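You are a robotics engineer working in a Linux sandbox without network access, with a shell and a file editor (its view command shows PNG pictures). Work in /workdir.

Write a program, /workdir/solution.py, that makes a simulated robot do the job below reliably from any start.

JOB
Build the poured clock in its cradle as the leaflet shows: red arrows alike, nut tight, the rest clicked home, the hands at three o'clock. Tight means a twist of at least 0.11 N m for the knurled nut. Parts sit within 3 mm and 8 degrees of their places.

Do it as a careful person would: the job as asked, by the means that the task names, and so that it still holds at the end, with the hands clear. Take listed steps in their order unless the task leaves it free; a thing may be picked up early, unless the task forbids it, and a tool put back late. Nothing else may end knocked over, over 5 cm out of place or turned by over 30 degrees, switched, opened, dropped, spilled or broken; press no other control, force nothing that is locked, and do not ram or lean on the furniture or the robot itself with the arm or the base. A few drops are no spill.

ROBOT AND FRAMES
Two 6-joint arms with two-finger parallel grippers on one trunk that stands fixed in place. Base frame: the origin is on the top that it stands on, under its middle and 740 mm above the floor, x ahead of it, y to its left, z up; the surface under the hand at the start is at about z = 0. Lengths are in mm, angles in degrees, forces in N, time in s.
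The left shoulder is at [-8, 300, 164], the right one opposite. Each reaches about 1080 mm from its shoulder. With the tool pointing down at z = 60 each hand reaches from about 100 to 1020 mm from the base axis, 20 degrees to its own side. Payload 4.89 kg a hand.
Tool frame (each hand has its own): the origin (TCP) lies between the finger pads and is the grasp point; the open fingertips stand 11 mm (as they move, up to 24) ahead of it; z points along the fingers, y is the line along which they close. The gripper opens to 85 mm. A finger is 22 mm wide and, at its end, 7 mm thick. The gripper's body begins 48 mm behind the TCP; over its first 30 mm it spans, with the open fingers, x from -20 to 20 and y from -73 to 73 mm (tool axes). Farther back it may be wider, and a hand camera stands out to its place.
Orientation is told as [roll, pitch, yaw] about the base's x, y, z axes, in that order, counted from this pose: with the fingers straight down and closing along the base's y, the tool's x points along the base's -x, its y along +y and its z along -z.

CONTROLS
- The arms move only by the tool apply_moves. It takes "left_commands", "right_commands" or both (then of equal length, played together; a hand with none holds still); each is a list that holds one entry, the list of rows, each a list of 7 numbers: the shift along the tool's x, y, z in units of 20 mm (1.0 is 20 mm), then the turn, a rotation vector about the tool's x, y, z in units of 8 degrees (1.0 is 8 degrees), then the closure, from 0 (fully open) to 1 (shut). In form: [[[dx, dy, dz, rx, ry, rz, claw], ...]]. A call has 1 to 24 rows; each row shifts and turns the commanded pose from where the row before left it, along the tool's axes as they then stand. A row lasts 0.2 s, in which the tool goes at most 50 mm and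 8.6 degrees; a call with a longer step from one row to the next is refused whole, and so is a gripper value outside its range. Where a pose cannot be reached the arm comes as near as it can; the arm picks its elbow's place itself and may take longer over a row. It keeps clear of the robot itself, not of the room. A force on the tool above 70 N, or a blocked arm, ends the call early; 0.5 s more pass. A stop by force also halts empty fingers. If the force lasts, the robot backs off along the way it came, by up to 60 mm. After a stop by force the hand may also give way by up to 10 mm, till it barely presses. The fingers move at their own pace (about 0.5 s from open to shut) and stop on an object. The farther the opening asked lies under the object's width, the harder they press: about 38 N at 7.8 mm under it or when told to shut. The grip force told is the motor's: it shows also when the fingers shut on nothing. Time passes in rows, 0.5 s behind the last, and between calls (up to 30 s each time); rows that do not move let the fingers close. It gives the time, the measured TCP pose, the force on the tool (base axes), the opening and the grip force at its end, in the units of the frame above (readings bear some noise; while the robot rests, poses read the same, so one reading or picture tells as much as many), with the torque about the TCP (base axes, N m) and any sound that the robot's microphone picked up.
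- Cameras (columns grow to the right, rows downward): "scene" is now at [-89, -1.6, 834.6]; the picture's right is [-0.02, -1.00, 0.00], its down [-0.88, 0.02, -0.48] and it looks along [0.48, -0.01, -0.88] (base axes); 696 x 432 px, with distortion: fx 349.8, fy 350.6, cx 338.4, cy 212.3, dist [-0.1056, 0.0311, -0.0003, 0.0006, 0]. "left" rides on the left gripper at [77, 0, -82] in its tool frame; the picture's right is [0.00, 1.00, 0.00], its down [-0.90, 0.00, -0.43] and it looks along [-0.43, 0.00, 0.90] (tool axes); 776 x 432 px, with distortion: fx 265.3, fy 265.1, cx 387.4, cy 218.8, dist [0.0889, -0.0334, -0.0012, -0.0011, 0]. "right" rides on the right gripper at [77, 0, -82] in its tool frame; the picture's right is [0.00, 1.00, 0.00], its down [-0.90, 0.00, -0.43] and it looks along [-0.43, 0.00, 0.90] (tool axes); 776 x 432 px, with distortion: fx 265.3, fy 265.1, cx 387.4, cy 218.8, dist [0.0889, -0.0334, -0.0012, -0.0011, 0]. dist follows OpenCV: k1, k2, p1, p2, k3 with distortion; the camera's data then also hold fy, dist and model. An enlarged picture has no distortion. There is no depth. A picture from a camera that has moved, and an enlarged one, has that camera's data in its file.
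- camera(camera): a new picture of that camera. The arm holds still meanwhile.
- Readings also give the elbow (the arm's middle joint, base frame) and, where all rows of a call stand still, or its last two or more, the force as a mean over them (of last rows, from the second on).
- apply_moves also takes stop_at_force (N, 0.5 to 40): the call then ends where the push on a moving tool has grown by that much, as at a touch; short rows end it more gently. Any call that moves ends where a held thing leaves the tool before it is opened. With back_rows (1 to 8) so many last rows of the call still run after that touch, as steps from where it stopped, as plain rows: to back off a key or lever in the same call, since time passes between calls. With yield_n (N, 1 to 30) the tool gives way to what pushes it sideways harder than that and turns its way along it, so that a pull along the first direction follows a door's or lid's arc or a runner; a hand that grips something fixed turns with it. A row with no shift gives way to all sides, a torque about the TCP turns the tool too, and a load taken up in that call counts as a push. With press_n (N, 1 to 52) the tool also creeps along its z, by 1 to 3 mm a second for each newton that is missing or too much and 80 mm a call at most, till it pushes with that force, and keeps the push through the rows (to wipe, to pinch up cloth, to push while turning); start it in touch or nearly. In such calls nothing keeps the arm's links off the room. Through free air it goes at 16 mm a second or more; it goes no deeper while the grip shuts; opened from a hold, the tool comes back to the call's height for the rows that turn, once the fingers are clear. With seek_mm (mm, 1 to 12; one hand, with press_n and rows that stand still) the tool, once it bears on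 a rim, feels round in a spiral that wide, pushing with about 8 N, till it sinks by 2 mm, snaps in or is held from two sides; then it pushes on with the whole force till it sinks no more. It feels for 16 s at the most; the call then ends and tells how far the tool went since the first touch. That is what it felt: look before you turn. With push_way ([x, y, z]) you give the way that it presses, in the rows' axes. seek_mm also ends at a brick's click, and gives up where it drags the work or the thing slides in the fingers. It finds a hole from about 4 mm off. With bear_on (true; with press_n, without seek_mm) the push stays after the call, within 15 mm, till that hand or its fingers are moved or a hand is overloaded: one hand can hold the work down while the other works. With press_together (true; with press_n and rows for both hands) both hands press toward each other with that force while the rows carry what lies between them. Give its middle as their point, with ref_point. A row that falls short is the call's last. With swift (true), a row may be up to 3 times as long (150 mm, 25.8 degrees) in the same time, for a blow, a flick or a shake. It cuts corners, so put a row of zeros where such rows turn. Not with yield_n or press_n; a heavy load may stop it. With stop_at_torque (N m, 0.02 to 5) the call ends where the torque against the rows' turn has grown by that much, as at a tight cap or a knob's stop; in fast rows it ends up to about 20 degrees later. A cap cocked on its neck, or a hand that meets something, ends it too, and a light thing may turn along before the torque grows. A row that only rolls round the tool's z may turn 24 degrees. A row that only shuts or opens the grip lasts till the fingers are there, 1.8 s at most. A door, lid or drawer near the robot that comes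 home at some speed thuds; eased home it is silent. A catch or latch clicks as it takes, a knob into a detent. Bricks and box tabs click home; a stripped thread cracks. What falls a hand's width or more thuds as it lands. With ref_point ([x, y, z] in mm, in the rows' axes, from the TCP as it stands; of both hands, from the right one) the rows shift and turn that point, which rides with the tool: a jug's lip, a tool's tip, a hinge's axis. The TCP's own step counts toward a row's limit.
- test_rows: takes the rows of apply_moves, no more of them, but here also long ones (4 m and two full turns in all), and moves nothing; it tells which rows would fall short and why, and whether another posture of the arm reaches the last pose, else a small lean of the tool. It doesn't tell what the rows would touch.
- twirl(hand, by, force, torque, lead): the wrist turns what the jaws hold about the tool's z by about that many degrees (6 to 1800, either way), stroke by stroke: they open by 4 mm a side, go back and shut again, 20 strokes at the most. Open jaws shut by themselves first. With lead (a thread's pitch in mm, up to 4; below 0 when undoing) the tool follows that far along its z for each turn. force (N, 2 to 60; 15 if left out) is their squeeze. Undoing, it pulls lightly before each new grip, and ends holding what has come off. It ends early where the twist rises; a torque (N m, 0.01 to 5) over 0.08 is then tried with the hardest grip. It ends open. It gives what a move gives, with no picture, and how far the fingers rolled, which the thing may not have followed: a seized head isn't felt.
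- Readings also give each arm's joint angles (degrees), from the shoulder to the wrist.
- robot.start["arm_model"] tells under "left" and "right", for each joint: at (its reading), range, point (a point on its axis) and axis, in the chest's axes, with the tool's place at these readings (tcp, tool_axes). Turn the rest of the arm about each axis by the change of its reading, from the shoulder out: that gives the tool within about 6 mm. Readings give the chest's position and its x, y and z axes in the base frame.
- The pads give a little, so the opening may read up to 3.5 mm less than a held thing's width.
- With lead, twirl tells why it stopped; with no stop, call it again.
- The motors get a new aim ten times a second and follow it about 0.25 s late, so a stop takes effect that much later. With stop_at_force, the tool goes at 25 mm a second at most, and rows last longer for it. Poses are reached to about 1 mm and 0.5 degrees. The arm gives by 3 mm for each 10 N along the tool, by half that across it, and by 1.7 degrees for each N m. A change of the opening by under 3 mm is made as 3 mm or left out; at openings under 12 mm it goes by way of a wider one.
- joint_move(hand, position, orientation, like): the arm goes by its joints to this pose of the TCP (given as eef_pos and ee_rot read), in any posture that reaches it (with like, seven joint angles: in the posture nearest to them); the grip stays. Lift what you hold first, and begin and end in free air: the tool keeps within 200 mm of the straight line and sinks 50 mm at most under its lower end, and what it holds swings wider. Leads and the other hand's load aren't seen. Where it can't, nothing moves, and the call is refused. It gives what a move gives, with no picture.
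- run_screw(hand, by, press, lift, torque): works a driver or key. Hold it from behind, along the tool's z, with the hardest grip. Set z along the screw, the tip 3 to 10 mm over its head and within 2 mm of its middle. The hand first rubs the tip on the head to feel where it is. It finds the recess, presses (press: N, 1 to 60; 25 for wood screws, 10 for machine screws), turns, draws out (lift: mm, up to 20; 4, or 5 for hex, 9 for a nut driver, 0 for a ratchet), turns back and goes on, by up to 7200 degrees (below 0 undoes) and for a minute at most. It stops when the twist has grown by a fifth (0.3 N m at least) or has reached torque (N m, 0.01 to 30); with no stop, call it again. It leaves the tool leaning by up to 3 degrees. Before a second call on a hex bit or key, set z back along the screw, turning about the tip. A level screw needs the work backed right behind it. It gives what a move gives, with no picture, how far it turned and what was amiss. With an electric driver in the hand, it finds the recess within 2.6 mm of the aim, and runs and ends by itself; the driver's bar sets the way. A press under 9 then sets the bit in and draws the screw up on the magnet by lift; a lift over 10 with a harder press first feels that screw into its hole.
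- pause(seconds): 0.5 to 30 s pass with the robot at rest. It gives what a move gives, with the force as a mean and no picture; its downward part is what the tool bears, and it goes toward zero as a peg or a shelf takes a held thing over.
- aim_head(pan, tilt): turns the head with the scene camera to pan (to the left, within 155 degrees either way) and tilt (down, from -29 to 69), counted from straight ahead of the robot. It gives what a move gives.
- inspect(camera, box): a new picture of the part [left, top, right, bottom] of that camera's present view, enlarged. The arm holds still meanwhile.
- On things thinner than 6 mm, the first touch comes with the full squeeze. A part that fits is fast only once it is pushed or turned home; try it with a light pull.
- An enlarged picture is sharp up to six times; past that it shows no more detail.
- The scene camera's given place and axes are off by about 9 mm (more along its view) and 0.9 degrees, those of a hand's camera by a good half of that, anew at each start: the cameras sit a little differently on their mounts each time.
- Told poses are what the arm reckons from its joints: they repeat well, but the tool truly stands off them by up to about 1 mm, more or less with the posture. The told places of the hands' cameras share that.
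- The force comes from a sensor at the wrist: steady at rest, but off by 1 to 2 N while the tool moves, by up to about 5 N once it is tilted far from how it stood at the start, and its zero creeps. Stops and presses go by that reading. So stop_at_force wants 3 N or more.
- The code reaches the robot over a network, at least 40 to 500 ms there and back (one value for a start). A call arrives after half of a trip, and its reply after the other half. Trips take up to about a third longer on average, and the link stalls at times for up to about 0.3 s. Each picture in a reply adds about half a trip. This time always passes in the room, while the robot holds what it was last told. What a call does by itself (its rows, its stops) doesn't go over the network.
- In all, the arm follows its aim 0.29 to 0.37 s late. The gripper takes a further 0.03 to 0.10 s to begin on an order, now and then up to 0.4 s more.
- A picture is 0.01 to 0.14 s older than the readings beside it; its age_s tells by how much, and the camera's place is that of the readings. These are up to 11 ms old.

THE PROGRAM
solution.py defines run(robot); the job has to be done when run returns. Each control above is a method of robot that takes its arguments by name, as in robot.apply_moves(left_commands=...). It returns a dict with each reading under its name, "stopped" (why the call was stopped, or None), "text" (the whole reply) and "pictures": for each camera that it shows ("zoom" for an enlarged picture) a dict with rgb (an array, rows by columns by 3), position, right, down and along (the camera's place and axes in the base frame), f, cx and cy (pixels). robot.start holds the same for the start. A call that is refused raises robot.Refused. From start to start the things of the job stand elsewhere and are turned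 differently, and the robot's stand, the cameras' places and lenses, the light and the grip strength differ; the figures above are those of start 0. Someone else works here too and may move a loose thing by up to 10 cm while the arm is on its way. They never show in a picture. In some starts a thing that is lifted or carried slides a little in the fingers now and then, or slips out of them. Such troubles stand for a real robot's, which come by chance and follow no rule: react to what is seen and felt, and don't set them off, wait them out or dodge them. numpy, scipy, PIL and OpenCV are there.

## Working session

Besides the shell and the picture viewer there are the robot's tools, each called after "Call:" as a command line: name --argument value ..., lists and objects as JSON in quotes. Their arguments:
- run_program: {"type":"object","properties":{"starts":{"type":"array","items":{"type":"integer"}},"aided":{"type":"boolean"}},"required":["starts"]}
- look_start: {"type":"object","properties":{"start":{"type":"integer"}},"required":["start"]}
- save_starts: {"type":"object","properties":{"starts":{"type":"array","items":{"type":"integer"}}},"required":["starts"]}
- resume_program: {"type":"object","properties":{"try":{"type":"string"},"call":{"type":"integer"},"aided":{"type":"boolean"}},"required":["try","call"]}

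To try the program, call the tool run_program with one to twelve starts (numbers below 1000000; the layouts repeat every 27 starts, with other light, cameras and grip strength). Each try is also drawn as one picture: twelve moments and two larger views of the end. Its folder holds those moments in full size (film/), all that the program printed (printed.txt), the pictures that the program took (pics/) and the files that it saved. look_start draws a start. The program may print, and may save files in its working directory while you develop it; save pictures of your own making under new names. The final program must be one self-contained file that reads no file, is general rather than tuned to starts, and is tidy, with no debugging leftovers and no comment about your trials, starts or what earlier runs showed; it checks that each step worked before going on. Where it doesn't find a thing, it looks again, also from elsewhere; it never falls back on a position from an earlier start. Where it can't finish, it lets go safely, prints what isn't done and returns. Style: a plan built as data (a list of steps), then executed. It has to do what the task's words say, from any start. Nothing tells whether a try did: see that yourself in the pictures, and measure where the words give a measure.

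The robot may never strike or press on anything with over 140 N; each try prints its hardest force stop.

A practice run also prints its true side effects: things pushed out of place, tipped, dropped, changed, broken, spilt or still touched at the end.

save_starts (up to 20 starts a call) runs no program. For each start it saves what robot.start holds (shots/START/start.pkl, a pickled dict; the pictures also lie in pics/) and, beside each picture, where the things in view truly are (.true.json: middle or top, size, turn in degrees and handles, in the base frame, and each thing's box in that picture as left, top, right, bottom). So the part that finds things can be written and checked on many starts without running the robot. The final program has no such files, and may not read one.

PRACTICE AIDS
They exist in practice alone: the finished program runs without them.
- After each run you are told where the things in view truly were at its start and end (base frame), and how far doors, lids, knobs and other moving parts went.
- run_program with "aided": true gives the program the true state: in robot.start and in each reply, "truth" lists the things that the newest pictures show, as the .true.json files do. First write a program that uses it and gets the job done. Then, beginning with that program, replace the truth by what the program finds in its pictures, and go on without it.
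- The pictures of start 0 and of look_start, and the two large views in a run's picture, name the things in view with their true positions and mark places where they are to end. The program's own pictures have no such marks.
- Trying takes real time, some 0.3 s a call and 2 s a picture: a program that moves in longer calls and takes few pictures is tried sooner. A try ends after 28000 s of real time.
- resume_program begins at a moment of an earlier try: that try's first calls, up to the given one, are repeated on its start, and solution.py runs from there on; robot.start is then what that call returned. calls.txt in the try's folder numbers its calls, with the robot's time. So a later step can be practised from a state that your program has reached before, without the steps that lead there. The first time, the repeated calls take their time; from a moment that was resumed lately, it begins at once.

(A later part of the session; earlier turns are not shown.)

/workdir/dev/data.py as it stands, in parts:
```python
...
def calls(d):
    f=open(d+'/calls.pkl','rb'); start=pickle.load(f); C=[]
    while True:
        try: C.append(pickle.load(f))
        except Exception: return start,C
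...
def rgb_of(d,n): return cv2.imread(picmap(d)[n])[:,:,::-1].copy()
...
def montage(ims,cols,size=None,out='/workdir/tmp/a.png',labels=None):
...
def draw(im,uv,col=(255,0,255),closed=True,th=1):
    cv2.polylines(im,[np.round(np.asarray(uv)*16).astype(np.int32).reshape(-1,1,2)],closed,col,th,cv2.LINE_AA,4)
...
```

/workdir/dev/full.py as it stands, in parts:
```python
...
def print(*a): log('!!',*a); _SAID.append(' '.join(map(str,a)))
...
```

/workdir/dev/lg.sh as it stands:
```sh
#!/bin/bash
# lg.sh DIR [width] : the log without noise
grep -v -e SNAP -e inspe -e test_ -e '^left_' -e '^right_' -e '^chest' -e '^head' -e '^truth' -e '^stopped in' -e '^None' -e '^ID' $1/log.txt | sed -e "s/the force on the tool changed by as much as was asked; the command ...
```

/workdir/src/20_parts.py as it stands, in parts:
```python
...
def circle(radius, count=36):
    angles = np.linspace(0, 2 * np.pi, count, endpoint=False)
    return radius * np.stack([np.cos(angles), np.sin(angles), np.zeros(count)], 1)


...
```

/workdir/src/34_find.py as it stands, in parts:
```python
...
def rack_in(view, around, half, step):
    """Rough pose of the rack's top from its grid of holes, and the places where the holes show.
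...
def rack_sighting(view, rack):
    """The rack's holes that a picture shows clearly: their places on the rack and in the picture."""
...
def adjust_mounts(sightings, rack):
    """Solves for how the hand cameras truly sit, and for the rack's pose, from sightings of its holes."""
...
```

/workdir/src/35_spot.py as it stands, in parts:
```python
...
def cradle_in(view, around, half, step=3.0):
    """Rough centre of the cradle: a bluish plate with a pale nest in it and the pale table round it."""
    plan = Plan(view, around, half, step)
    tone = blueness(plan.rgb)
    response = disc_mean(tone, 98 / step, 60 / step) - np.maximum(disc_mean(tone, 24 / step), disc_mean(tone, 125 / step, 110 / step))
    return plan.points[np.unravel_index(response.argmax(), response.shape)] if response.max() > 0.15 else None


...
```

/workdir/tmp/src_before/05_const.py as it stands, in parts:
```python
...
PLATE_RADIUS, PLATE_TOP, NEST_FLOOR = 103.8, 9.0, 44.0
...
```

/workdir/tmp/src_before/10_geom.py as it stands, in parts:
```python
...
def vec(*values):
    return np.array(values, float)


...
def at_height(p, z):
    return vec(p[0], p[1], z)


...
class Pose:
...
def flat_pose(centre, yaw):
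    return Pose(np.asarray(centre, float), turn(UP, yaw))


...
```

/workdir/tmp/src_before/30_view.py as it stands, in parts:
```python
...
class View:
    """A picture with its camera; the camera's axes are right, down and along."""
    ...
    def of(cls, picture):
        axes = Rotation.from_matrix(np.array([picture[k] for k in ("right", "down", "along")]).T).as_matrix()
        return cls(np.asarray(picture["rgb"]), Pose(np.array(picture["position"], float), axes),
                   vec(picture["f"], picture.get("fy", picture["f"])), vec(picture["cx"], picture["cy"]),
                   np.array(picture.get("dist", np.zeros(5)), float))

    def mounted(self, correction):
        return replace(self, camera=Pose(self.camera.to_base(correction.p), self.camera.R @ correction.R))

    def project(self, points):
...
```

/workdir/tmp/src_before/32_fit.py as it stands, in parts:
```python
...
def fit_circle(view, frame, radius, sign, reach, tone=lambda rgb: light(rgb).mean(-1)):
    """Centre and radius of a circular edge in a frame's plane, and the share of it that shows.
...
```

Call:
run_program --starts '[64,65,66,68,69,70]'

```text
start 64: the program ran to its end; ended at 764 s after 446 calls; force stops 0; side effects: none; picture: runs/032_start64/film.png
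truly, at the start (base frame, mm): clock movement middle [248.0, 195.0, 28.0], turned 178.0 degrees; poured clock face middle [428.0, 232.0, 65.0], turned -25.0 degrees; dial washer middle [425.0, -263.0, 12.0], turned -84.0 degrees; knurled nut middle [269.0, -334.0, 8.0], turned -86.0 degrees; large hour marker middle [268.0, -93.0, 8.0], turned -141.0 degrees; large hour marker middle [274.0, -40.0, 17.0], turned -154.0 degrees; large hour marker middle [326.0, 66.0, 17.0], turned -124.0 degrees; small hour marker middle [509.0, 91.0, 7.0], turned -49.0 degrees; small hour marker middle [165.0, -194.0, 7.0], turned -4.0 degrees; small hour marker middle [420.0, -29.0, 16.0], turned -16.0 degrees; small hour marker middle [438.0, 10.0, 16.0], turned -113.0 degrees; small hour marker middle [186.0, -4.0, 7.0], turned 112.0 degrees; small hour marker middle [440.0, -432.0, 7.0], turned 47.0 degrees; small hour marker middle [530.0, -268.0, 7.0], turned -58.0 degrees; short hour hand middle [410.0, -180.0, 15.0], turned -90.0 degrees; long minute hand middle [460.0, -190.0, 15.0], turned 180.0 degrees
truly, at the end (base frame, mm): clock movement middle [248.0, 195.0, 28.0], turned 178.0 degrees; poured clock face middle [428.0, 232.0, 65.0], turned -25.0 degrees; dial washer middle [425.0, -263.0, 12.0], turned -84.0 degrees; knurled nut middle [269.0, -334.0, 8.0], turned -86.0 degrees; large hour marker middle [268.0, -93.0, 8.0], turned -141.0 degrees; large hour marker middle [274.0, -40.0, 17.0], turned -154.0 degrees; large hour marker middle [93.0, -273.0, 8.0], turned -88.0 degrees; large hour marker middle [326.0, 66.0, 17.0], turned -124.0 degrees; small hour marker middle [509.0, 91.0, 7.0], turned -49.0 degrees; small hour marker middle [165.0, -194.0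, 7.0], turned -4.0 degrees; small hour marker middle [420.0, -29.0, 16.0], turned -16.0 degrees; small hour marker middle [438.0, 10.0, 16.0], turned -113.0 degrees; small hour marker middle [186.0, -4.0, 7.0], turned 112.0 degrees; small hour marker middle [130.0, -292.0, 7.0], turned 174.0 degrees; small hour marker middle [440.0, -432.0, 7.0], turned 47.0 degrees; small hour marker middle [530.0, -268.0, 7.0], turned -58.0 degrees
ow clearly | the cradle does not show clearly | the cradle does not show clearly | the cradle does not show clearly | the cradle does not show clearly | the cradle does not show clearly | GAVE UP at 0
real 542 s

start 65: the program ran to its end; ended at 1188 s after 429 calls; force stops 0; side effects: none; picture: runs/032_start65/film.png
truly, at the start (base frame, mm): clock movement middle [180.0, 348.0, 28.0], turned 155.0 degrees; poured clock face middle [381.0, 339.0, 65.0], turned -38.0 degrees; dial washer middle [433.0, -164.0, 10.0], turned -99.0 degrees; knurled nut middle [244.0, -126.0, 4.0], turned 18.0 degrees; large hour marker middle [387.0, -351.0, 8.0], turned -6.0 degrees; large hour marker middle [100.0, 122.0, 8.0], turned -71.0 degrees; large hour marker middle [253.0, 8.0, 8.0], turned -18.0 degrees; large hour marker middle [398.0, -237.0, 8.0], turned 51.0 degrees; small hour marker middle [190.0, 89.0, 7.0], turned 142.0 degrees; small hour marker middle [498.0, -85.0, 6.0], turned -24.0 degrees; small hour marker middle [361.0, 153.0, 16.0], turned -81.0 degrees; small hour marker middle [464.0, 196.0, 7.0], turned 177.0 degrees; small hour marker middle [92.0, -132.0, 7.0], turned -76.0 degrees; small hour marker middle [181.0, -43.0, 7.0], turned -158.0 degrees; small hour marker middle [402.0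, -278.0, 7.0], turned 75.0 degrees; small hour marker middle [224.0, 75.0, 7.0], turned 83.0 degrees
truly, at the end (base frame, mm): clock movement middle [207.0, 366.0, 28.0], turned 140.0 degrees; poured clock face middle [381.0, 339.0, 65.0], turned -38.0 degrees; dial washer middle [433.0, -164.0, 10.0], turned -99.0 degrees; knurled nut middle [244.0, -126.0, 4.0], turned 18.0 degrees; large hour marker middle [387.0, -351.0, 8.0], turned -6.0 degrees; large hour marker middle [100.0, 122.0, 8.0], turned -71.0 degrees; large hour marker middle [253.0, 8.0, 8.0], turned -18.0 degrees; large hour marker middle [398.0, -237.0, 8.0], turned 51.0 degrees; small hour marker middle [190.0, 89.0, 7.0], turned 142.0 degrees; small hour marker middle [498.0, -85.0, 6.0], turned -24.0 degrees; small hour marker middle [244.0, 228.0, 6.0], turned -30.0 degrees; small hour marker middle [464.0, 196.0, 7.0], turned 177.0 degrees; small hour marker middle [92.0, -132.0, 7.0], turned -76.0 degrees; small hour marker middle [181.0, -43.0, 7.0], turned -158.0 degrees; small hour marker middle [402.0, -278.0, 7.0], turned 75.0 degrees; small hour marker middle [224.0, 75.0, 7.0], turned 83.0 degrees
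found no movement that can be picked up | found no movement that can be picked up | found no movement that can be picked up
CAP
real 1587 s

start 66: the program ran to its end; ended at 3078 s after 1585 calls; force stops 0; side effects: none; picture: runs/032_start66/film.png
truly, at the start (base frame, mm): clock movement middle [166.0, 155.0, 28.0], turned 100.0 degrees; poured clock face middle [358.0, 343.0, 65.0], turned -13.0 degrees; dial washer middle [354.0, -213.0, 14.0], turned -97.0 degrees; knurled nut middle [48.0, -185.0, 4.0], turned -168.0 degrees; large hour marker middle [303.0, 114.0, 17.0], turned 155.0 degrees; large hour marker middle [353.0, 104.0, 17.0], turned 135.0 degrees; large hour marker middle [378.0, 7.0, 17.0], turned -158.0 degrees; large hour marker middle [252.0, 94.0, 17.0], turned 43.0 degrees; small hour marker middle [413.0, -227.0, 11.0], turned -86.0 degrees; small hour marker middle [85.0, -69.0, 7.0], turned 0.0 degrees; small hour marker middle [328.0, -373.0, 7.0], turned -152.0 degrees; small hour marker middle [116.0, -244.0, 7.0], turned 167.0 degrees; small hour marker middle [475.0, -260.0, 7.0], turned -84.0 degrees; small hour marker middle [413.0, 148.0, 7.0], turned 131.0 degrees; small hour marker middle [130.0, 21.0, 7.0], turned 4.0 degrees; small hour marker middle [461.0, 24.0, 7.0], turned 161.0 degrees
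truly, at the end (base frame, mm): clock movement middle [311.0, 61.0, 72.0], turned 180.0 degrees; poured clock face middle [311.0, 60.0, 64.0], turned -88.0 degrees; dial washer middle [310.0, 60.0, 70.0], turned -95.0 degrees; knurled nut middle [311.0, 61.0, 76.0], turned 141.0 degrees; large hour marker middle [313.0, -20.0, 70.0], turned 64.0 degrees; large hour marker middle [391.0, 62.0, 70.0], turned 107.0 degrees; large hour marker middle [308.0, 140.0, 70.0], turned 177.0 degrees; large hour marker middle [231.0, 58.0, 70.0], turned 117.0 degrees; small hour marker middle [352.0, -8.0, 70.0], turned -98.0 degrees; small hour marker middle [379.0, 102.0, 70.0], turned -136.0 degrees; small hour marker middle [273.0, -10.0, 70.0], turned -96.0 degrees; small hour marker middle [240.0, 98.0, 70.0], turned 57.0 degrees; small hour marker middle [381.0, 22.0, 70.0], turned -100.0 degrees; small hour marker middle [269.0, 128.0, 70.0], turned 114.0 degrees; small hour marker middle [349.0, 131.0, 70.0], turned 72.0 degrees; small hour marker middle [242.0, 18.0, 70.0], turned 72.0 degrees
 meet | the hands have no place to meet | the hands have no place to meet | the large markers do not all show in their pl | the hour hand does not point at 3 | the hour hand does not point at 3 | DONE
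real 3188 s

start 68: the program ran to its end; ended at 2903 s after 1648 calls; force stops 0; side effects: none; picture: runs/032_start68/film.png
truly, at the start (base frame, mm): clock movement middle [226.0, 23.0, 28.0], turned -124.0 degrees; poured clock face middle [351.0, 333.0, 65.0], turned -56.0 degrees; dial washer middle [417.0, -161.0, 14.0], turned -74.0 degrees; knurled nut middle [314.0, -260.0, 8.0], turned 24.0 degrees; large hour marker middle [424.0, -19.0, 8.0], turned 63.0 degrees; large hour marker middle [419.0, -245.0, 8.0], turned -28.0 degrees; large hour marker middle [118.0, -129.0, 8.0], turned 69.0 degrees; large hour marker middle [193.0, -48.0, 8.0], turned 73.0 degrees; small hour marker middle [485.0, 162.0, 7.0], turned 162.0 degrees; small hour marker middle [362.0, -269.0, 7.0], turned -50.0 degrees; small hour marker middle [468.0, -176.0, 11.0], turned 111.0 degrees; small hour marker middle [148.0, -310.0, 7.0], turned -132.0 degrees; small hour marker middle [190.0, -140.0, 7.0], turned -121.0 degrees; small hour marker middle [113.0, -65.0, 7.0], turned 129.0 degrees; small hour marker middle [429.0, 44.0, 16.0], turned 38.0 degrees; small hour marker middle [488.0, 248.0, 7.0], turned -122.0 degrees
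truly, at the end (base frame, mm): poured clock face middle [361.0, 111.0, 64.0], turned -90.0 degrees; dial washer middle [361.0, 111.0, 70.0], turned -72.0 degrees; knurled nut middle [361.0, 111.0, 76.0], turned 6.0 degrees; large hour marker middle [361.0, 31.0, 70.0], turned 108.0 degrees; large hour marker middle [441.0, 111.0, 70.0], turned -22.0 degrees; large hour marker middle [281.0, 112.0, 70.0], turned 70.0 degrees; large hour marker middle [362.0, 191.0, 70.0], turned 69.0 degrees; small hour marker middle [321.0, 42.0, 70.0], turned -111.0 degrees; small hour marker middle [401.0, 42.0, 70.0], turned -100.0 degrees; small hour marker middle [430.0, 71.0, 70.0], turned -84.0 degrees; small hour marker middle [321.0, 181.0, 70.0], turned 107.0 degrees; small hour marker middle [291.0, 72.0, 70.0], turned -100.0 degrees; small hour marker middle [120.0, -11.0, 7.0], turned 150.0 degrees; small hour marker middle [431.0, 151.0, 70.0], turned 102.0 degrees; small hour marker middle [401.0, 180.0, 70.0], turned 89.0 degrees; short hour hand middle [413.0, -81.0, 15.0], turned -88.0 degrees
o not all show in their pl | a part slipped out of the fingers | the hands have no place to meet | the hands have no place to meet | a part slipped out of the fingers | the hands have no place to meet
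CAP
real 3282 s

start 69: the program ran to its end; ended at 2567 s after 1277 calls; force stops 0; side effects: none; picture: runs/032_start69/film.png
truly, at the start (base frame, mm): clock movement middle [99.0, 118.0, 28.0], turned 110.0 degrees; poured clock face middle [299.0, 334.0, 65.0], turned -66.0 degrees; dial washer middle [362.0, -215.0, 14.0], turned -94.0 degrees; knurled nut middle [211.0, -290.0, 8.0], turned 74.0 degrees; large hour marker middle [75.0, -220.0, 8.0], turned 77.0 degrees; large hour marker middle [355.0, 37.0, 17.0], turned 75.0 degrees; large hour marker middle [452.0, -23.0, 8.0], turned 117.0 degrees; large hour marker middle [173.0, 0.0, 8.0], turned 154.0 degrees; small hour marker middle [285.0, 119.0, 16.0], turned 101.0 degrees; small hour marker middle [381.0, -284.0, 7.0], turned 66.0 degrees; small hour marker middle [502.0, -224.0, 7.0], turned -24.0 degrees; small hour marker middle [91.0, -106.0, 7.0], turned 40.0 degrees; small hour marker middle [116.0, -295.0, 7.0], turned -70.0 degrees; small hour marker middle [206.0, -43.0, 7.0], turned -177.0 degrees; small hour marker middle [169.0, -68.0, 7.0], turned -167.0 degrees; small hour marker middle [189.0, 121.0, 7.0], turned -150.0 degrees
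truly, at the end (base frame, mm): poured clock face middle [310.0, 61.0, 64.0], turned -90.0 degrees; dial washer middle [310.0, 61.0, 70.0], turned -99.0 degrees; knurled nut middle [310.0, 61.0, 76.0], turned 42.0 degrees; large hour marker middle [309.0, -19.0, 70.0], turned 51.0 degrees; large hour marker middle [230.0, 61.0, 70.0], turned 72.0 degrees; large hour marker middle [390.0, 60.0, 70.0], turned 119.0 degrees; large hour marker middle [310.0, 141.0, 70.0], turned 153.0 degrees; small hour marker middle [350.0, 129.0, 70.0], turned 62.0 degrees; small hour marker middle [379.0, 100.0, 70.0], turned -100.0 degrees; small hour marker middle [270.0, 130.0, 70.0], turned -79.0 degrees; small hour marker middle [269.0, -8.0, 70.0], turned -93.0 degrees; small hour marker middle [241.0, 101.0, 70.0], turned 50.0 degrees; small hour marker middle [379.0, 20.0, 70.0], turned -89.0 degrees; small hour marker middle [349.0, -9.0, 70.0], turned -95.0 degrees; small hour marker middle [240.0, 21.0, 70.0], turned 160.0 degrees; short hour hand middle [309.0, 45.0, 85.0], turned -91.0 degrees
a part slipped out of the fingers | a part slipped out of the fingers | a part slipped out of the fingers | the hour hand does not point at 3 | the hour hand does not point at 3 | DONE
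real 2561 s

start 70: the program ran to its end; ended at 749 s after 459 calls; force stops 0; side effects: none; picture: runs/032_start70/film.png
truly, at the start (base frame, mm): poured clock face middle [416.0, 399.0, 65.0], turned -34.0 degrees; dial washer middle [430.0, -69.0, 11.0], turned -100.0 degrees; knurled nut middle [466.0, -124.0, 4.0], turned -41.0 degrees; large hour marker middle [214.0, 137.0, 8.0], turned -161.0 degrees; large hour marker middle [105.0, -27.0, 8.0], turned -28.0 degrees; large hour marker middle [403.0, 88.0, 8.0], turned 99.0 degrees; large hour marker middle [434.0, 222.0, 17.0], turned -121.0 degrees; small hour marker middle [459.0, -272.0, 7.0], turned 24.0 degrees; small hour marker middle [381.0, 142.0, 16.0], turned 19.0 degrees; small hour marker middle [244.0, -155.0, 8.0], turned -158.0 degrees; small hour marker middle [162.0, -15.0, 7.0], turned 173.0 degrees; small hour marker middle [301.0, 77.0, 6.0], turned -95.0 degrees; small hour marker middle [254.0, -250.0, 7.0], turned 164.0 degrees; small hour marker middle [120.0, 98.0, 7.0], turned -57.0 degrees; small hour marker middle [226.0, -43.0, 7.0], turned 61.0 degrees; short hour hand middle [410.0, 20.0, 15.0], turned -90.0 degrees
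truly, at the end (base frame, mm): clock movement middle [360.0, 209.0, 72.0], turned 0.0 degrees; poured clock face middle [390.0, 297.0, 85.0], turned -64.0 degrees; dial washer middle [430.0, -69.0, 11.0], turned -100.0 degrees; knurled nut middle [466.0, -124.0, 4.0], turned -41.0 degrees; large hour marker middle [214.0, 137.0, 8.0], turned -161.0 degrees; large hour marker middle [105.0, -27.0, 8.0], turned -28.0 degrees; large hour marker middle [403.0, 88.0, 8.0], turned 99.0 degrees; large hour marker middle [179.0, 193.0, 8.0], turned -91.0 degrees; small hour marker middle [459.0, -272.0, 7.0], turned 24.0 degrees; small hour marker middle [200.0, 73.0, 7.0], turned 0.0 degrees; small hour marker middle [244.0, -155.0, 8.0], turned -158.0 degrees; small hour marker middle [162.0, -15.0, 7.0], turned 173.0 degrees; small hour marker middle [301.0, 77.0, 6.0], turned -95.0 degrees; small hour marker middle [254.0, -250.0, 7.0], turned 164.0 degrees; small hour marker middle [120.0, 98.0, 7.0], turned -57.0 degrees; small hour marker middle [226.0, -43.0, 7.0], turned 61.0 degrees
nnot reach round the face | the hands cannot reach round the face | the hands cannot reach round the face | the hands cannot reach round the face | the hands cannot reach round the face | GAVE UP at 3
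real 720 s
```

```bash
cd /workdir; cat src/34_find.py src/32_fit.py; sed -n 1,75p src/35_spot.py
```

```text
# ---------------------------------------------------------------- finding the fixtures

def rack_in(view, around, half, step):
    """Rough pose of the rack's top from its grid of holes, and the places where the holes show.

    A camera that sits off along its view makes the rack seem higher or lower, so several heights are tried.
    """
    matches = []
    for rise in (0, 9, -9, 18, -18):
        plan = Plan(view, around.shifted(rise * UP), half, step)
        response = round_edges(plan, shades(plan.rgb).mean(-1), RACK_HOLE_RADIUS)
        matches.append((*match_pattern(plan, cv2.dilate(response, np.ones((5, 5))), RACK_HOLES, range(-20, 21, 2)), plan, response))
        if matches[-1][1] > 0.75:
            break
    rack, score, plan, response = max(matches, key=lambda match: match[1])
    if score < 0.55:
        return None, []
    return rack, [peak_near(plan, response, hole, 7) for hole in rack.to_base(RACK_HOLES)]


def rack_sighting(view, rack):
    """The rack's holes that a picture shows clearly: their places on the rack and in the picture."""
    found, holes = rack_in(view, rack, (85, 105), 0.7)
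    if found is None:
        return None
    fits = [fit_circle(view, Pose(hole, found.R), RACK_HOLE_RADIUS, 1, 1.6) for hole in holes]
    clear = [i for i, (_, radius, share) in enumerate(fits) if share > 0.7 and abs(radius - RACK_HOLE_RADIUS) < 0.6]
    if len(clear) < 7:
        return None
    return RACK_HOLES[clear], view.project(np.array([fits[i][0] for i in clear]))


def adjust_mounts(sightings, rack):
    """Solves for how the hand cameras truly sit, and for the rack's pose, from sightings of its holes."""
    def mounts(x):
        return {h: Pose(m[:3], Rotation.from_rotvec(m[3:], degrees=True).as_matrix())
                for h, m in zip(HANDS, x[:12].reshape(2, 6))}

    def misfit(x):
        placed, mount, slack = flat_pose(x[12:15], x[15]), mounts(x), x[16:].reshape(-1, 3)
        errors = [x[:12] / np.tile([4, 4, 7, 0.45, 0.45, 0.45], 2), [(x[14] - RACK_TOP) / 0.5], x[16:] / 0.3]
        for (hand, view, holes, pixels), shift in zip(sightings, slack):
            errors.append((view.mounted(mount[hand]).project(placed.to_base(holes) + shift) - pixels).ravel() / 0.25)
        return np.concatenate(errors)

    fit = least_squares(misfit, np.r_[np.zeros(12), rack.p, rack.yaw, np.zeros(3 * len(sightings))], loss="soft_l1")
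    if np.median(np.abs(fit.fun)) > 1.5:
        raise Trouble("the views of the rack do not agree")
    return mounts(fit.x), flat_pose(fit.x[12:15], fit.x[15])


def redness(rgb):
    tone = shades(rgb)
    return tone[..., 0] - np.maximum(tone[..., 1], tone[..., 2])


def ring_tone(rgb):
    return shades(rgb)[..., 0]


def face_in(view, around, half, step=1.0):
    """Rough pose of the face's top from its ring of sockets, up to a twelfth of a turn."""
    plan = Plan(view, around, half, step)
    tone = ring_tone(plan.rgb)
    response = np.minimum(-round_edges(plan, tone, RING_RADIUS), round_edges(plan, tone, SOCKET_RADIUS) + 0.3)
    face, score = match_pattern(plan, cv2.dilate(np.clip(response, 0, 1), np.ones((3, 3))), SOCKETS, np.arange(-15, 15, 1.5))
    return face if score > 0.25 else None


def ring_near(view, around):
    """The centre of the white ring round a socket that lies within a few mm of a frame's origin, or None."""
    plan = Plan(view, around, 14, 0.5)
    start = peak_near(plan, -round_edges(plan, ring_tone(plan.rgb), RING_RADIUS), around.p, 6)
    centre, radius, share = fit_circle(view, Pose(start, around.R), RING_RADIUS, -1, 1.3, lambda rgb: light(rgb)[..., 0])
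    return centre if share > 0.6 and abs(radius - RING_RADIUS) < 0.5 else None


def face_from_rings(views, face):
    """Refines the face's pose on the white rings that the pictures show; tells how many it used."""
    rings = [(view, socket, ring_near(view, Pose(face.to_base(socket), face.R))) for view, socket in product(views, SOCKETS)]
    seen = [(view, socket, view.project(centre)) for view, socket, centre in rings if centre is not None]
    if len(seen) < 3:
        return face, 0

    def moved(x):
        return Pose(face.p + x[:3], Rotation.from_rotvec(x[3:], degrees=True).as_matrix() @ face.R)

    def misfit(x):
        pose = moved(x)
        slack = vec(50, 50, 0.4, 0.2, 0.2, 50)
        return np.concatenate([x / slack] + [(view.project(pose.to_base(socket)) - pixel) / 0.5 for view, socket, pixel in seen])

    fit = least_squares(misfit, np.zeros(6), loss="soft_l1")
    return moved(fit.x), len(seen)


def by_arrow(view, face):
    """The face's pose turned so that its x runs along the red arrow, or None if the arrow does not show."""
    inside = vec([50, 0, 0], [54, 0, 0], [58, 0, 0], [62, 0, 0], [50, 4, 0], [50, -4, 0], [54, 3, 0], [54, -3, 0])
    poses = [Pose(face.p, face.R @ turn(UP, angle)) for angle in range(0, 360, 30)]
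    points = np.array([pose.to_base(inside) for pose in poses])
    red = np.median(redness(view.sample(points)) * view.shows(points), axis=1)
    order = np.argsort(-red)
    return poses[order[0]] if red[order[0]] > 0.1 and red[order[0]] > red[order[1]] + 0.1 else None


# ---------------------------------------------------------------- measuring in pictures

def shades(rgb):
    """Logarithmic brightness, so that contrast does not depend on the light."""
    return np.log(np.asarray(rgb, np.float32) + 6.0)


def light(rgb):
    """Brightness in proportion to the light, in which blur leaves an edge where it is."""
    return (np.asarray(rgb, np.float32) / 255) ** 2


def tones_of(rgb):
    """Brightness, yellowness and redness, weighted so that a step in each tells about as much."""
    red, green, blue = np.moveaxis(np.log(cv2.GaussianBlur(np.asarray(rgb, np.float32), (0, 0), 0.9) + 25), -1, 0)
    return np.stack([0.3 * (green + blue), 1.5 * (red - blue), 1.5 * (red - green)], -1)


def disc_mean(image, radius, hole=0.0):
    reach = np.arange(-np.ceil(radius), np.ceil(radius) + 1)
    distance = np.hypot(*np.meshgrid(reach, reach))
    kernel = np.clip(radius + 0.5 - distance, 0, 1) * (np.clip(distance - hole + 0.5, 0, 1) if hole else 1)
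    return cv2.filter2D(image, -1, (kernel / kernel.sum()).astype(np.float32), borderType=cv2.BORDER_REPLICATE)


def round_edges(plan, image, radius):
    """For each place, how much of a circle round it gets brighter outwards (1 all of it, -1 the reverse)."""
    image = cv2.GaussianBlur(image, (0, 0), 0.8)
    slopes = np.gradient(image / plan.step)
    length = np.hypot(*slopes) + 0.04
    reach = np.arange(-np.ceil(radius / plan.step) - 2, np.ceil(radius / plan.step) + 3)
    offsets = np.meshgrid(reach, reach, indexing="ij")
    distance = np.hypot(*offsets) + 1e-6
    ring = np.clip(1.2 - np.abs(distance - radius / plan.step), 0, 1)
    return plan.seen * sum(cv2.filter2D(slope / length, -1, (ring * offset / distance / ring.sum()).astype(np.float32))
                           for slope, offset in zip(slopes, offsets))


def match_pattern(plan, response, pattern, yaws):
    """The pose at which a pattern of points gathers most of a response, and the mean that it gathers."""
    best = (-np.inf, None)
    for yaw in yaws:
        total = np.zeros_like(response)
        for dx, dy, _ in pattern @ turn(UP, yaw).T / plan.step:
            total += cv2.warpAffine(response, np.float32([[1, 0, -dy], [0, 1, -dx]]), response.shape[::-1])
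        peak = np.unravel_index(total.argmax(), total.shape)
        if total[peak] > best[0]:
            best = (total[peak], Pose(plan.point(*peak), plan.frame.R @ turn(UP, yaw)))
    return best[1], best[0] / len(pattern)


def fit_circle(view, frame, radius, sign, reach, tone=lambda rgb: light(rgb).mean(-1)):
    """Centre and radius of a circular edge in a frame's plane, and the share of it that shows.

    The tone rises outwards where sign is 1 and falls where it is -1.
    """
    rays = circle(1.0, 48) @ frame.R.T
    centre, share = frame.p, 0.0
    for span in (reach, reach / 2):
        steps = np.linspace(radius - span, radius + span, 41)
        points = centre + rays[:, None] * steps[:, None]
        slope = sign * np.diff(cv2.GaussianBlur(tone(view.sample(points)), (0, 0), 1.5, sigmaY=0.6), axis=1)
        peak = slope.max(1, keepdims=True)
        weight = np.clip(slope - 0.6 * peak, 0, None) * (np.abs(np.arange(40) - slope.argmax(1)[:, None]) < 7) + 1e-9
        found = weight @ (steps[1:] + steps[:-1]) / 2 / weight.sum(1)
        good = view.shows(points).all(1) & (peak[:, 0] > max(0.2 * np.median(peak), 0))
        if good.sum() < 12:
            return centre, radius, 0.0
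        terms = np.column_stack([rays @ frame.R[:, :2], np.ones(48)])[good]
        fit = least_squares(lambda x: terms @ x - found[good], vec(0, 0, radius), loss="cauchy", f_scale=reach / 12)
        centre, radius, share = centre + frame.R[:, :2] @ fit.x[:2], fit.x[2], np.sum(np.abs(fit.fun) < reach / 6) / 48
    return centre, radius, share


def peak_near(plan, response, point, reach):
    near = np.linalg.norm(plan.points - point, axis=-1) < reach
    return plan.points[np.unravel_index(np.where(near, response, -np.inf).argmax(), response.shape)]


def blueness(rgb):
    tone = shades(rgb)
    return tone[..., 2] - tone[..., 0]


def face_from_markers(view, face):
    """Refines the face's pose on the large markers, which are the least blue places near their sockets; or None."""
    heads = []
    for socket in SOCKETS[::3]:
        plan = Plan(view, Pose(face.to_base(socket + 7 * UP), face.R), 24, 0.4)
        heads.append(peak_near(plan, disc_mean(np.minimum(-blueness(plan.rgb), -0.3), 9.2 / plan.step), plan.frame.p, 12))
    twelve, three, six, nine = heads
    found = flat_pose(at_height(np.mean(heads, 0), face.p[2]), bearing(twelve - six + np.cross(UP, three - nine)))
    return found if max(map(apart, heads, found.to_base(SOCKETS[::3]))) < 2.5 else None


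def cradle_in(view, around, half, step=3.0):
    """Rough centre of the cradle: a bluish plate with a pale nest in it and the pale table round it."""
    plan = Plan(view, around, half, step)
    tone = blueness(plan.rgb)
    response = disc_mean(tone, 98 / step, 60 / step) - np.maximum(disc_mean(tone, 24 / step), disc_mean(tone, 125 / step, 110 / step))
    return plan.points[np.unravel_index(response.argmax(), response.shape)] if response.max() > 0.15 else None


def cradle_from(view, around):
    """The cradle's pose from the rim of its plate and its red arrow, or None."""
    centre = cradle_in(view, flat_pose(around, 0), 170)
    if centre is None:
        return None
    for reach in (24, 4):
        centre, radius, share = fit_circle(view, flat_pose(centre, 0), PLATE_RADIUS, -1, reach, blueness)
    plan = Plan(view, flat_pose(centre, 0), 105, 0.5)
    red = cv2.GaussianBlur(redness(plan.rgb), (0, 0), 1) * (np.abs(np.linalg.norm(plan.points - centre, axis=-1) - 86) < 16)
    arrow = plan.points[red > 0.65 * red.max()]
    if share < 0.55 or abs(radius - PLATE_RADIUS) > 1.5 or len(arrow) < 400 or arrow.std(0).max() > 9:
        return None
    return flat_pose(at_height(centre, 0), bearing(arrow.mean(0) - centre))


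def leaflet_in(view, around):
    """The middle of the leaflet's foot, where the table's yellow ends along a line of its width, or None."""
    plan = Plan(view, around, (70, 320), 2.0)
    tone = cv2.GaussianBlur(blueness(plan.rgb), (0, 0), 1)
    paper = np.clip((tone - np.median(tone[:10])) / 0.2, 0, 1) * plan.seen
    step = np.zeros_like(paper)
    step[8:-2] = paper[10:] - (paper[6:-4] + paper[:-10]) / 2
    foot, score = match_pattern(plan, step, np.outer(np.linspace(-LEAFLET_HALF, LEAFLET_HALF, 85), heading(90)), range(-8, 9))
    return foot if score > 0.85 else None


def blade_in(view, hub):
    """By how much a white blade over the blue face is turned away from the x of its hub's frame, or None."""
    angles = np.arange(-45, 45.1, 0.5)
    rays = np.array([np.outer(np.arange(26, 43), heading(angle)) + 2 * UP for angle in angles])
    rgb = view.sample(hub.to_base(rays)) + 10.0
    white = np.median(np.minimum(rgb[..., :2].min(-1) / rgb[..., 2], 1), axis=1)
    ground = np.percentile(white, 30)
    runs = np.cumsum(white < (white.max() + ground) / 2)
    blade = angles[runs == np.bincount(runs).argmax()][1:]
    return float(blade.mean()) if white.max() > ground + 0.25 and 20 < len(blade) < 65 else None


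# ---------------------------------------------------------------- finding the loose parts

LEAST_FIT = {SMALL: 0.42, HOUR_HAND: 0.38, MINUTE_HAND: 0.38, MOVEMENT: 0.42, WASHER: 0.66}


def covered(plan, view, solids, margin):
    """Where solids stand in front of a plan's plane."""
    mask = np.zeros(plan.seen.shape, np.uint8)
    for solid in solids:
        corners = solid.corners
        corners[:, 2] = np.minimum(corners[:, 2], view.camera.p[2] - 20)
        pixels = plan.pixel(view.on_level(corners, plan.frame.p[2]))[:, ::-1]
        cv2.fillConvexPoly(mask, cv2.convexHull(pixels.round().astype(np.int32)), 1)
```

```bash
cd /workdir; dev/lg.sh runs/032_start64 140 | sed -n 1,45p; grep -a -n inspe runs/032_start64/log.txt | sed -n 1,22p | cut -c1-60 | tr '\n' ';'; cat dev/data.py | head -70
```

```text
STEP 0 0 find the cradle, the rack, the face and the loose parts real0 cpu1
2  L24 p[-16.4 853.9 550.1] r[0.0 -0.1 -0.1] F[0.3 -0.3 -0.8] g85.1/0 
3  L3 p[-125.6 819.6 550.5] r[0.0 0.0 -0.1] F[0.5 -0.5 -1.0] g85.1/0 
5  R24 p[22.0 -858.0 550.5] r[0.0 -0.1 0.0] F[0.3 -0.1 -0.3] g85.1/0 
6  R4 p[-124.6 -818.9 550.1] r[0.0 0.0 0.0] F[-0.1 0.4 -0.3] g85.1/0 
7 aim_h t=17.2 {'pan': 0, 'tilt': 64} 
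8 camer t= {'camera': 'scene'} 
11  L24 p[423.0 416.4 340.9] r[0.1 -0.3 22.4] F[0.6 0.1 0.0] g85.1/0 
12  L17 p[312.4 -153.4 148.7] r[0.2 -0.1 90.0] F[0.6 -0.6 0.1] g85.1/0 
15  L15 p[356.6 -198.7 124.2] r[0.2 0.1 0.1] F[0.7 -0.2 -0.3] g85.1/0 
18  L7 p[402.1 -198.8 130.4] r[0.1 19.9 0.0] F[0.9 -0.2 -1.3] g85.1/0 
21  L17 p[311.7 -244.3 149.6] r[-0.1 0.1 -90.1] F[1.1 0.3 -0.8] g85.1/0 
24  L15 p[267.1 -198.7 124.8] r[-0.2 0.0 -180.0] F[0.6 -0.0 -0.5] g85.1/0 
27  L24 p[459.2 606.9 405.7] r[0.1 -0.1 0.1] F[0.7 -0.2 -0.1] g85.1/0 
28  L18 p[-126.0 818.5 550.9] r[0.3 -0.2 -0.1] F[0.2 -0.1 -0.2] g85.1/0 
30  R24 p[398.9 -455.3 298.2] r[-0.3 0.1 -37.5] F[0.0 0.1 0.0] g85.1/0 
31  R9 p[314.0 -243.9 149.8] r[-0.1 0.2 -89.7] F[0.1 0.7 -0.1] g85.1/0 
34  R15 p[359.2 -199.4 125.2] r[-0.2 0.2 0.0] F[0.2 0.5 -0.0] g85.1/0 
37  R7 p[404.0 -199.1 131.7] r[-0.2 20.0 0.0] F[-0.2 1.0 0.3] g85.1/0 
40  R17 p[313.9 -154.2 150.2] r[0.0 0.0 90.1] F[0.3 0.3 -0.0] g85.1/0 
43  R15 p[268.9 -199.5 125.9] r[0.2 0.2 179.9] F[0.1 0.5 -0.1] g85.1/0 
46  R15 p[361.2 69.6 220.9] r[0.1 0.1 90.2] F[0.1 0.6 0.2] g85.1/0 
49  R24 p[360.8 -20.7 220.7] r[0.2 -0.2 -90.0] F[0.1 0.6 -0.1] g85.1/0 
50  R1 p[360.8 -20.7 220.7] r[0.2 -0.2 -90.0] F[0.0 0.5 -0.0] g85.1/0 
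53  R14 p[406.1 24.6 221.4] r[0.1 0.2 -0.1] F[0.1 0.1 0.0] g85.1/0 
56  R24 p[315.8 24.6 221.5] r[-0.2 0.1 179.8] F[0.6 0.2 0.3] g85.1/0 
57  R1 p[316.0 24.6 221.5] r[-0.2 0.1 179.8] F[0.4 0.3 0.2] g85.1/0 
!! find the cradle, the rack, the face and the loose parts: the cradle does not show clearly
60  R24 p[441.1 -640.4 420.0] r[0.2 -0.3 0.0] F[0.1 -0.1 0.2] g85.1/0 
61  R17 p[-126.5 -818.4 549.7] r[0.0 -0.2 0.0] F[0.6 0.4 -0.1] g85.1/0 
62 aim_h t=111.4 {'pan': 0, 'tilt': 64} 
63 camer t= {'camera': 'scene'} 
66  L24 p[422.0 416.0 342.0] r[0.2 0.2 22.3] F[0.5 -0.3 -0.5] g85.1/0 
67  L17 p[312.5 -153.6 149.2] r[0.2 -0.1 90.1] F[0.3 -0.2 -0.2] g85.1/0 
70  L15 p[357.9 -198.7 124.9] r[0.1 0.1 -0.2] F[0.7 0.0 -0.3] g85.1/0 
73  L7 p[403.3 -198.8 131.1] r[0.2 20.0 0.0] F[1.3 0.2 -1.4] g85.1/0 
76  L17 p[312.8 -244.1 150.3] r[-0.2 0.1 -90.0] F[0.4 0.2 -0.1] g85.1/0 
79  L15 p[267.6 -198.8 125.3] r[0.1 -0.1 179.9] F[0.6 -0.1 -0.1] g85.1/0 
82  L24 p[458.7 607.1 406.8] r[-0.1 -0.1 0.0] F[0.6 -0.7 0.1] g85.1/0 
83  L18 p[-127.0 817.8 551.8] r[0.1 -0.2 0.0] F[0.6 0.3 -0.5] g85.1/0 
85  R24 p[398.2 -454.9 297.7] r[-0.3 -0.1 -37.6] F[-0.1 0.6 -0.3] g85.1/0 
86  R9 p[312.7 -244.1 149.6] r[-0.1 0.0 -90.1] F[-0.0 0.7 -0.4] g85.1/0 
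89  R15 p[358.4 -199.5 125.2] r[-0.2 0.2 -0.1] F[0.2 0.3 -0.3] g85.1/0 
92  R7 p[403.3 -199.0 131.1] r[-0.2 20.0 -0.1] F[-0.1 0.7 -0.1] g85.1/0 
95  R17 p[312.9 -154.3 149.9] r[0.0 0.0 90.0] F[0.1 0.5 -0.4] g85.1/0 
10:9 inspe t= {'camera': 'scene'} ;14:13 inspe t= {'camera': 'left'} ;17:16 inspe t= {'camera': 'left'} ;20:19 inspe t= {'camera': 'left'} ;23:22 inspe t= {'camera': 'left'} ;26:25 inspe t= {'camera': 'left'} ;33:32 inspe t= {'camera': 'right'} ;36:35 inspe t= {'camera': 'right'} ;39:38 inspe t= {'camera': 'right'} ;42:41 inspe t= {'camera': 'right'} ;45:44 inspe t= {'camera': 'right'} ;48:47 inspe t= {'camera': 'right'} ;52:51 inspe t= {'camera': 'right'} ;55:54 inspe t= {'camera': 'right'} ;59:58 inspe t= {'camera': 'right'} ;66:64 inspe t= {'camera': 'scene'} ;70:68 inspe t= {'camera': 'left'} ;73:71 inspe t= {'camera': 'left'} ;76:74 inspe t= {'camera': 'left'} ;79:77 inspe t= {'camera': 'left'} ;82:80 inspe t= {'camera': 'left'} ;89:87 inspe t= {'camera': 'right'} ;import pickle,glob,os,sys
exec(''.join(open(f).read() for f in sorted(glob.glob('/workdir/src/*.py'))))
@lru_cache(None)
def calls(d):
    f=open(d+'/calls.pkl','rb'); start=pickle.load(f); C=[]
    while True:
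        try: C.append(pickle.load(f))
        except Exception: return start,C
@lru_cache(None)
def picmap(d):
    ns=[c[0] for c in calls(d)[1] if isinstance(c[3],dict) and c[3]['pictures']]
    fs=sorted([f for f in glob.glob(d+'/pics/*.png') if '/000_' not in f],key=lambda f:int(os.path.basename(f).split('_')[0]))
    return dict(zip(ns,fs[-len(ns):] if len(fs)>len(ns) else fs))
def rgb_of(d,n): return cv2.imread(picmap(d)[n])[:,:,::-1].copy()
def dataset(d):
    D,T=pickle.load(open(d+'/data.pkl','rb'))
    for r in D: r['dir']=d
    return D,T
def view_of(r): return View(rgb_of(r['dir'],r['n']),Pose(*r['camera']),r['focal'],r['centre'],np.zeros(5))
def montage(ims,cols,size=None,out='/workdir/tmp/a.png',labels=None):
    size=size or ims[0].shape[1::-1]; L=[]
    for i,im in enumerate(ims):
        im=np.clip(im,0,255).astype(np.uint8)
        if im.ndim==2: im=np.dstack([im]*3)
        im=cv2.resize(im,size,interpolation=cv2.INTER_AREA)[:,:,::-1].copy()
        if labels: cv2.putText(im,str(labels[i]),(3,12),0,0.42,(0,0,0),3); cv2.putText(im,str(labels[i]),(3,12),0,0.42,(255,255,255),1)
        L.append(im)
    while len(L)%cols: L.append(np.zeros_like(L[0]))
    cv2.imwrite(out,np.vstack([np.hstack(L[i:i+cols]) for i in range(0,len(L),cols)]))
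SETS=['/workdir/runs/'+s for s in '011_start0 011_start1 011_start5 011_start9 011_start11 011_start16 011_start20 011_start22 010_start6 010_start12 010_start17 009_start2'.split()]
def calib(d):
    f=d+'/calib.pkl'
    if not os.path.exists(f):
        D,T=dataset(d)
        v=view_of([r for r in D if r['tag']=='scene2'][0])
        rack,_=rack_in(v,flat_pose(vec(300,-100,14),0),(220,380),1.4)
        S=[]
        for r in D:
            if r['tag']=='rack':
                v=view_of(r); s=rack_sighting(v,rack)
                if s: S.append((r['cam'],v,*s))
        m,rack=adjust_mounts(S,rack)
        pickle.dump(({h:(m[h].p,m[h].R) for h in m},rack.p,rack.yaw,len(S)),open(f,'wb'))
    m,p,yaw,n=pickle.load(open(f,'rb'))
    return {h:Pose(*m[h]) for h in m},flat_pose(p,yaw)
def cview(r): return view_of(r).mounted(calib(r['dir'])[0][r['cam']])
def tool_of(r):
    C=[c for c in calls(r['dir'])[1] if c[0]<=r['n'] and isinstance(c[3],dict) and 'time_s' in c[3]][-1][3]; h=r['cam']
    return Pose(np.array(C[h+'_eef_pos'],float),Rotation.from_euler('xyz',C[h+'_ee_rot'],degrees=True).as_matrix()@tool_down(0))
def draw(im,uv,col=(255,0,255),closed=True,th=1):
    cv2.polylines(im,[np.round(np.asarray(uv)*16).astype(np.int32).reshape(-1,1,2)],closed,col,th,cv2.LINE_AA,4)
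np.set_printoptions(suppress=True,linewidth=200,precision=2)
def snapv(d,pat):
    f=sorted(glob.glob(f'{d}/snap_*{pat}.pkl'))[0]; rgb,p,R,fo,ce,H=pickle.load(open(f,'rb'))
    return View(rgb,Pose(p,R),fo,ce,np.zeros(5)),{h:(Pose(*H[h][:2]),H[h][2]) for h in H}
def side_plan(v,c,half,step,gain=1.3,grid=5):
    n=unit(at_height(v.camera.p-c,0)); fr=Pose(c,np.stack([-UP,np.cross(n,-UP),n],1))
    pl=Plan(v,fr,half,step); im=np.clip(pl.rgb*gain,0,255).astype(np.uint8)
    for z in range(-50,150,1):
        r=int(round(pl.pixel(at_height(c,z))[0]))
        cv2.line(im,(0,r),(14 if z%grid==0 else 6,r),(255,0,255),1)
        if z%grid==0: cv2.putText(im,str(z),(16,r+4),0,0.4,(255,0,255),1)
    return pl,im
```

```bash
cd /workdir; cat >> dev/data.py <<'EOF'
def view_at(d,n,corr=None):
    c=[c for c in calls(d)[1] if c[0]==n][0]; p=dict(c[3]['pictures']['zoom']); p['rgb']=rgb_of(d,n); v=View.of(p)
    return v.mounted(corr[c[2]['camera']]) if corr else v
def mounts_of(d,upto=46):
    C=[c for c in calls(d)[1] if c[1]=='inspect' and c[0]<=upto]
    rack,_=rack_in(view_at(d,C[0][0]),flat_pose(vec(300,-100,14),0),(220,380),1.4); rack=Pose(at_height(rack.p,14),rack.R); S=[]
    for c in C[1:11]:
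        v=view_at(d,c[0]); s=rack_sighting(v,rack)
        if s: S.append((c[2]['camera'],v,*s))
    return adjust_mounts(S,rack)
EOF
cat > tmp/a.py <<'EOF'
from data import *
d='/workdir/runs/032_start64'
m,rack=mounts_of(d); print(rack.p,rack.yaw,{h:m[h].p for h in m})
ims=[]
for n in (47,51,54,58):
    v=view_at(d,n,m); around=vec(361,24,9)
    centre=cradle_in(v,flat_pose(around,0),170); print(n,centre)
    im=v.rgb.copy()
    if centre is not None:
        for reach in (24,4):
            centre,radius,share=fit_circle(v,flat_pose(centre,0),PLATE_RADIUS,-1,reach,blueness); print('  ',centre,radius,share)
        draw(im,v.project(centre+circle(radius)))
    ims.append(im)
montage(ims,2,(640,356))
EOF
dev/py ../tmp/a.py
```

```text
[ 314.34 -210.43   13.93] -0.3248132684919245 {'left': array([-0.7 ,  2.01, -0.49]), 'right': array([ 0.84, -0.18, -8.3 ])}
47 [361.  15.   9.]
   [360.18  10.04   9.  ] 103.69284669656051 0.75
   [360.04  10.04   9.  ] 103.69243029401514 0.8125
51 [361.  15.   9.]
   [359.34  10.44   9.  ] 103.52416856873771 0.9791666666666666
   [359.28  10.44   9.  ] 103.44841049821939 0.9583333333333334
54 [361.  15.   9.]
   [359.41   9.69   9.  ] 103.61654396941621 0.8333333333333334
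   [359.3    9.66   9.  ] 103.56428249010048 0.9375
58 [355.  15.   9.]
   [360.05  10.34   9.  ] 103.56315976127655 0.8125
   [360.03  10.33   9.  ] 103.47283327175236 0.9166666666666666
```

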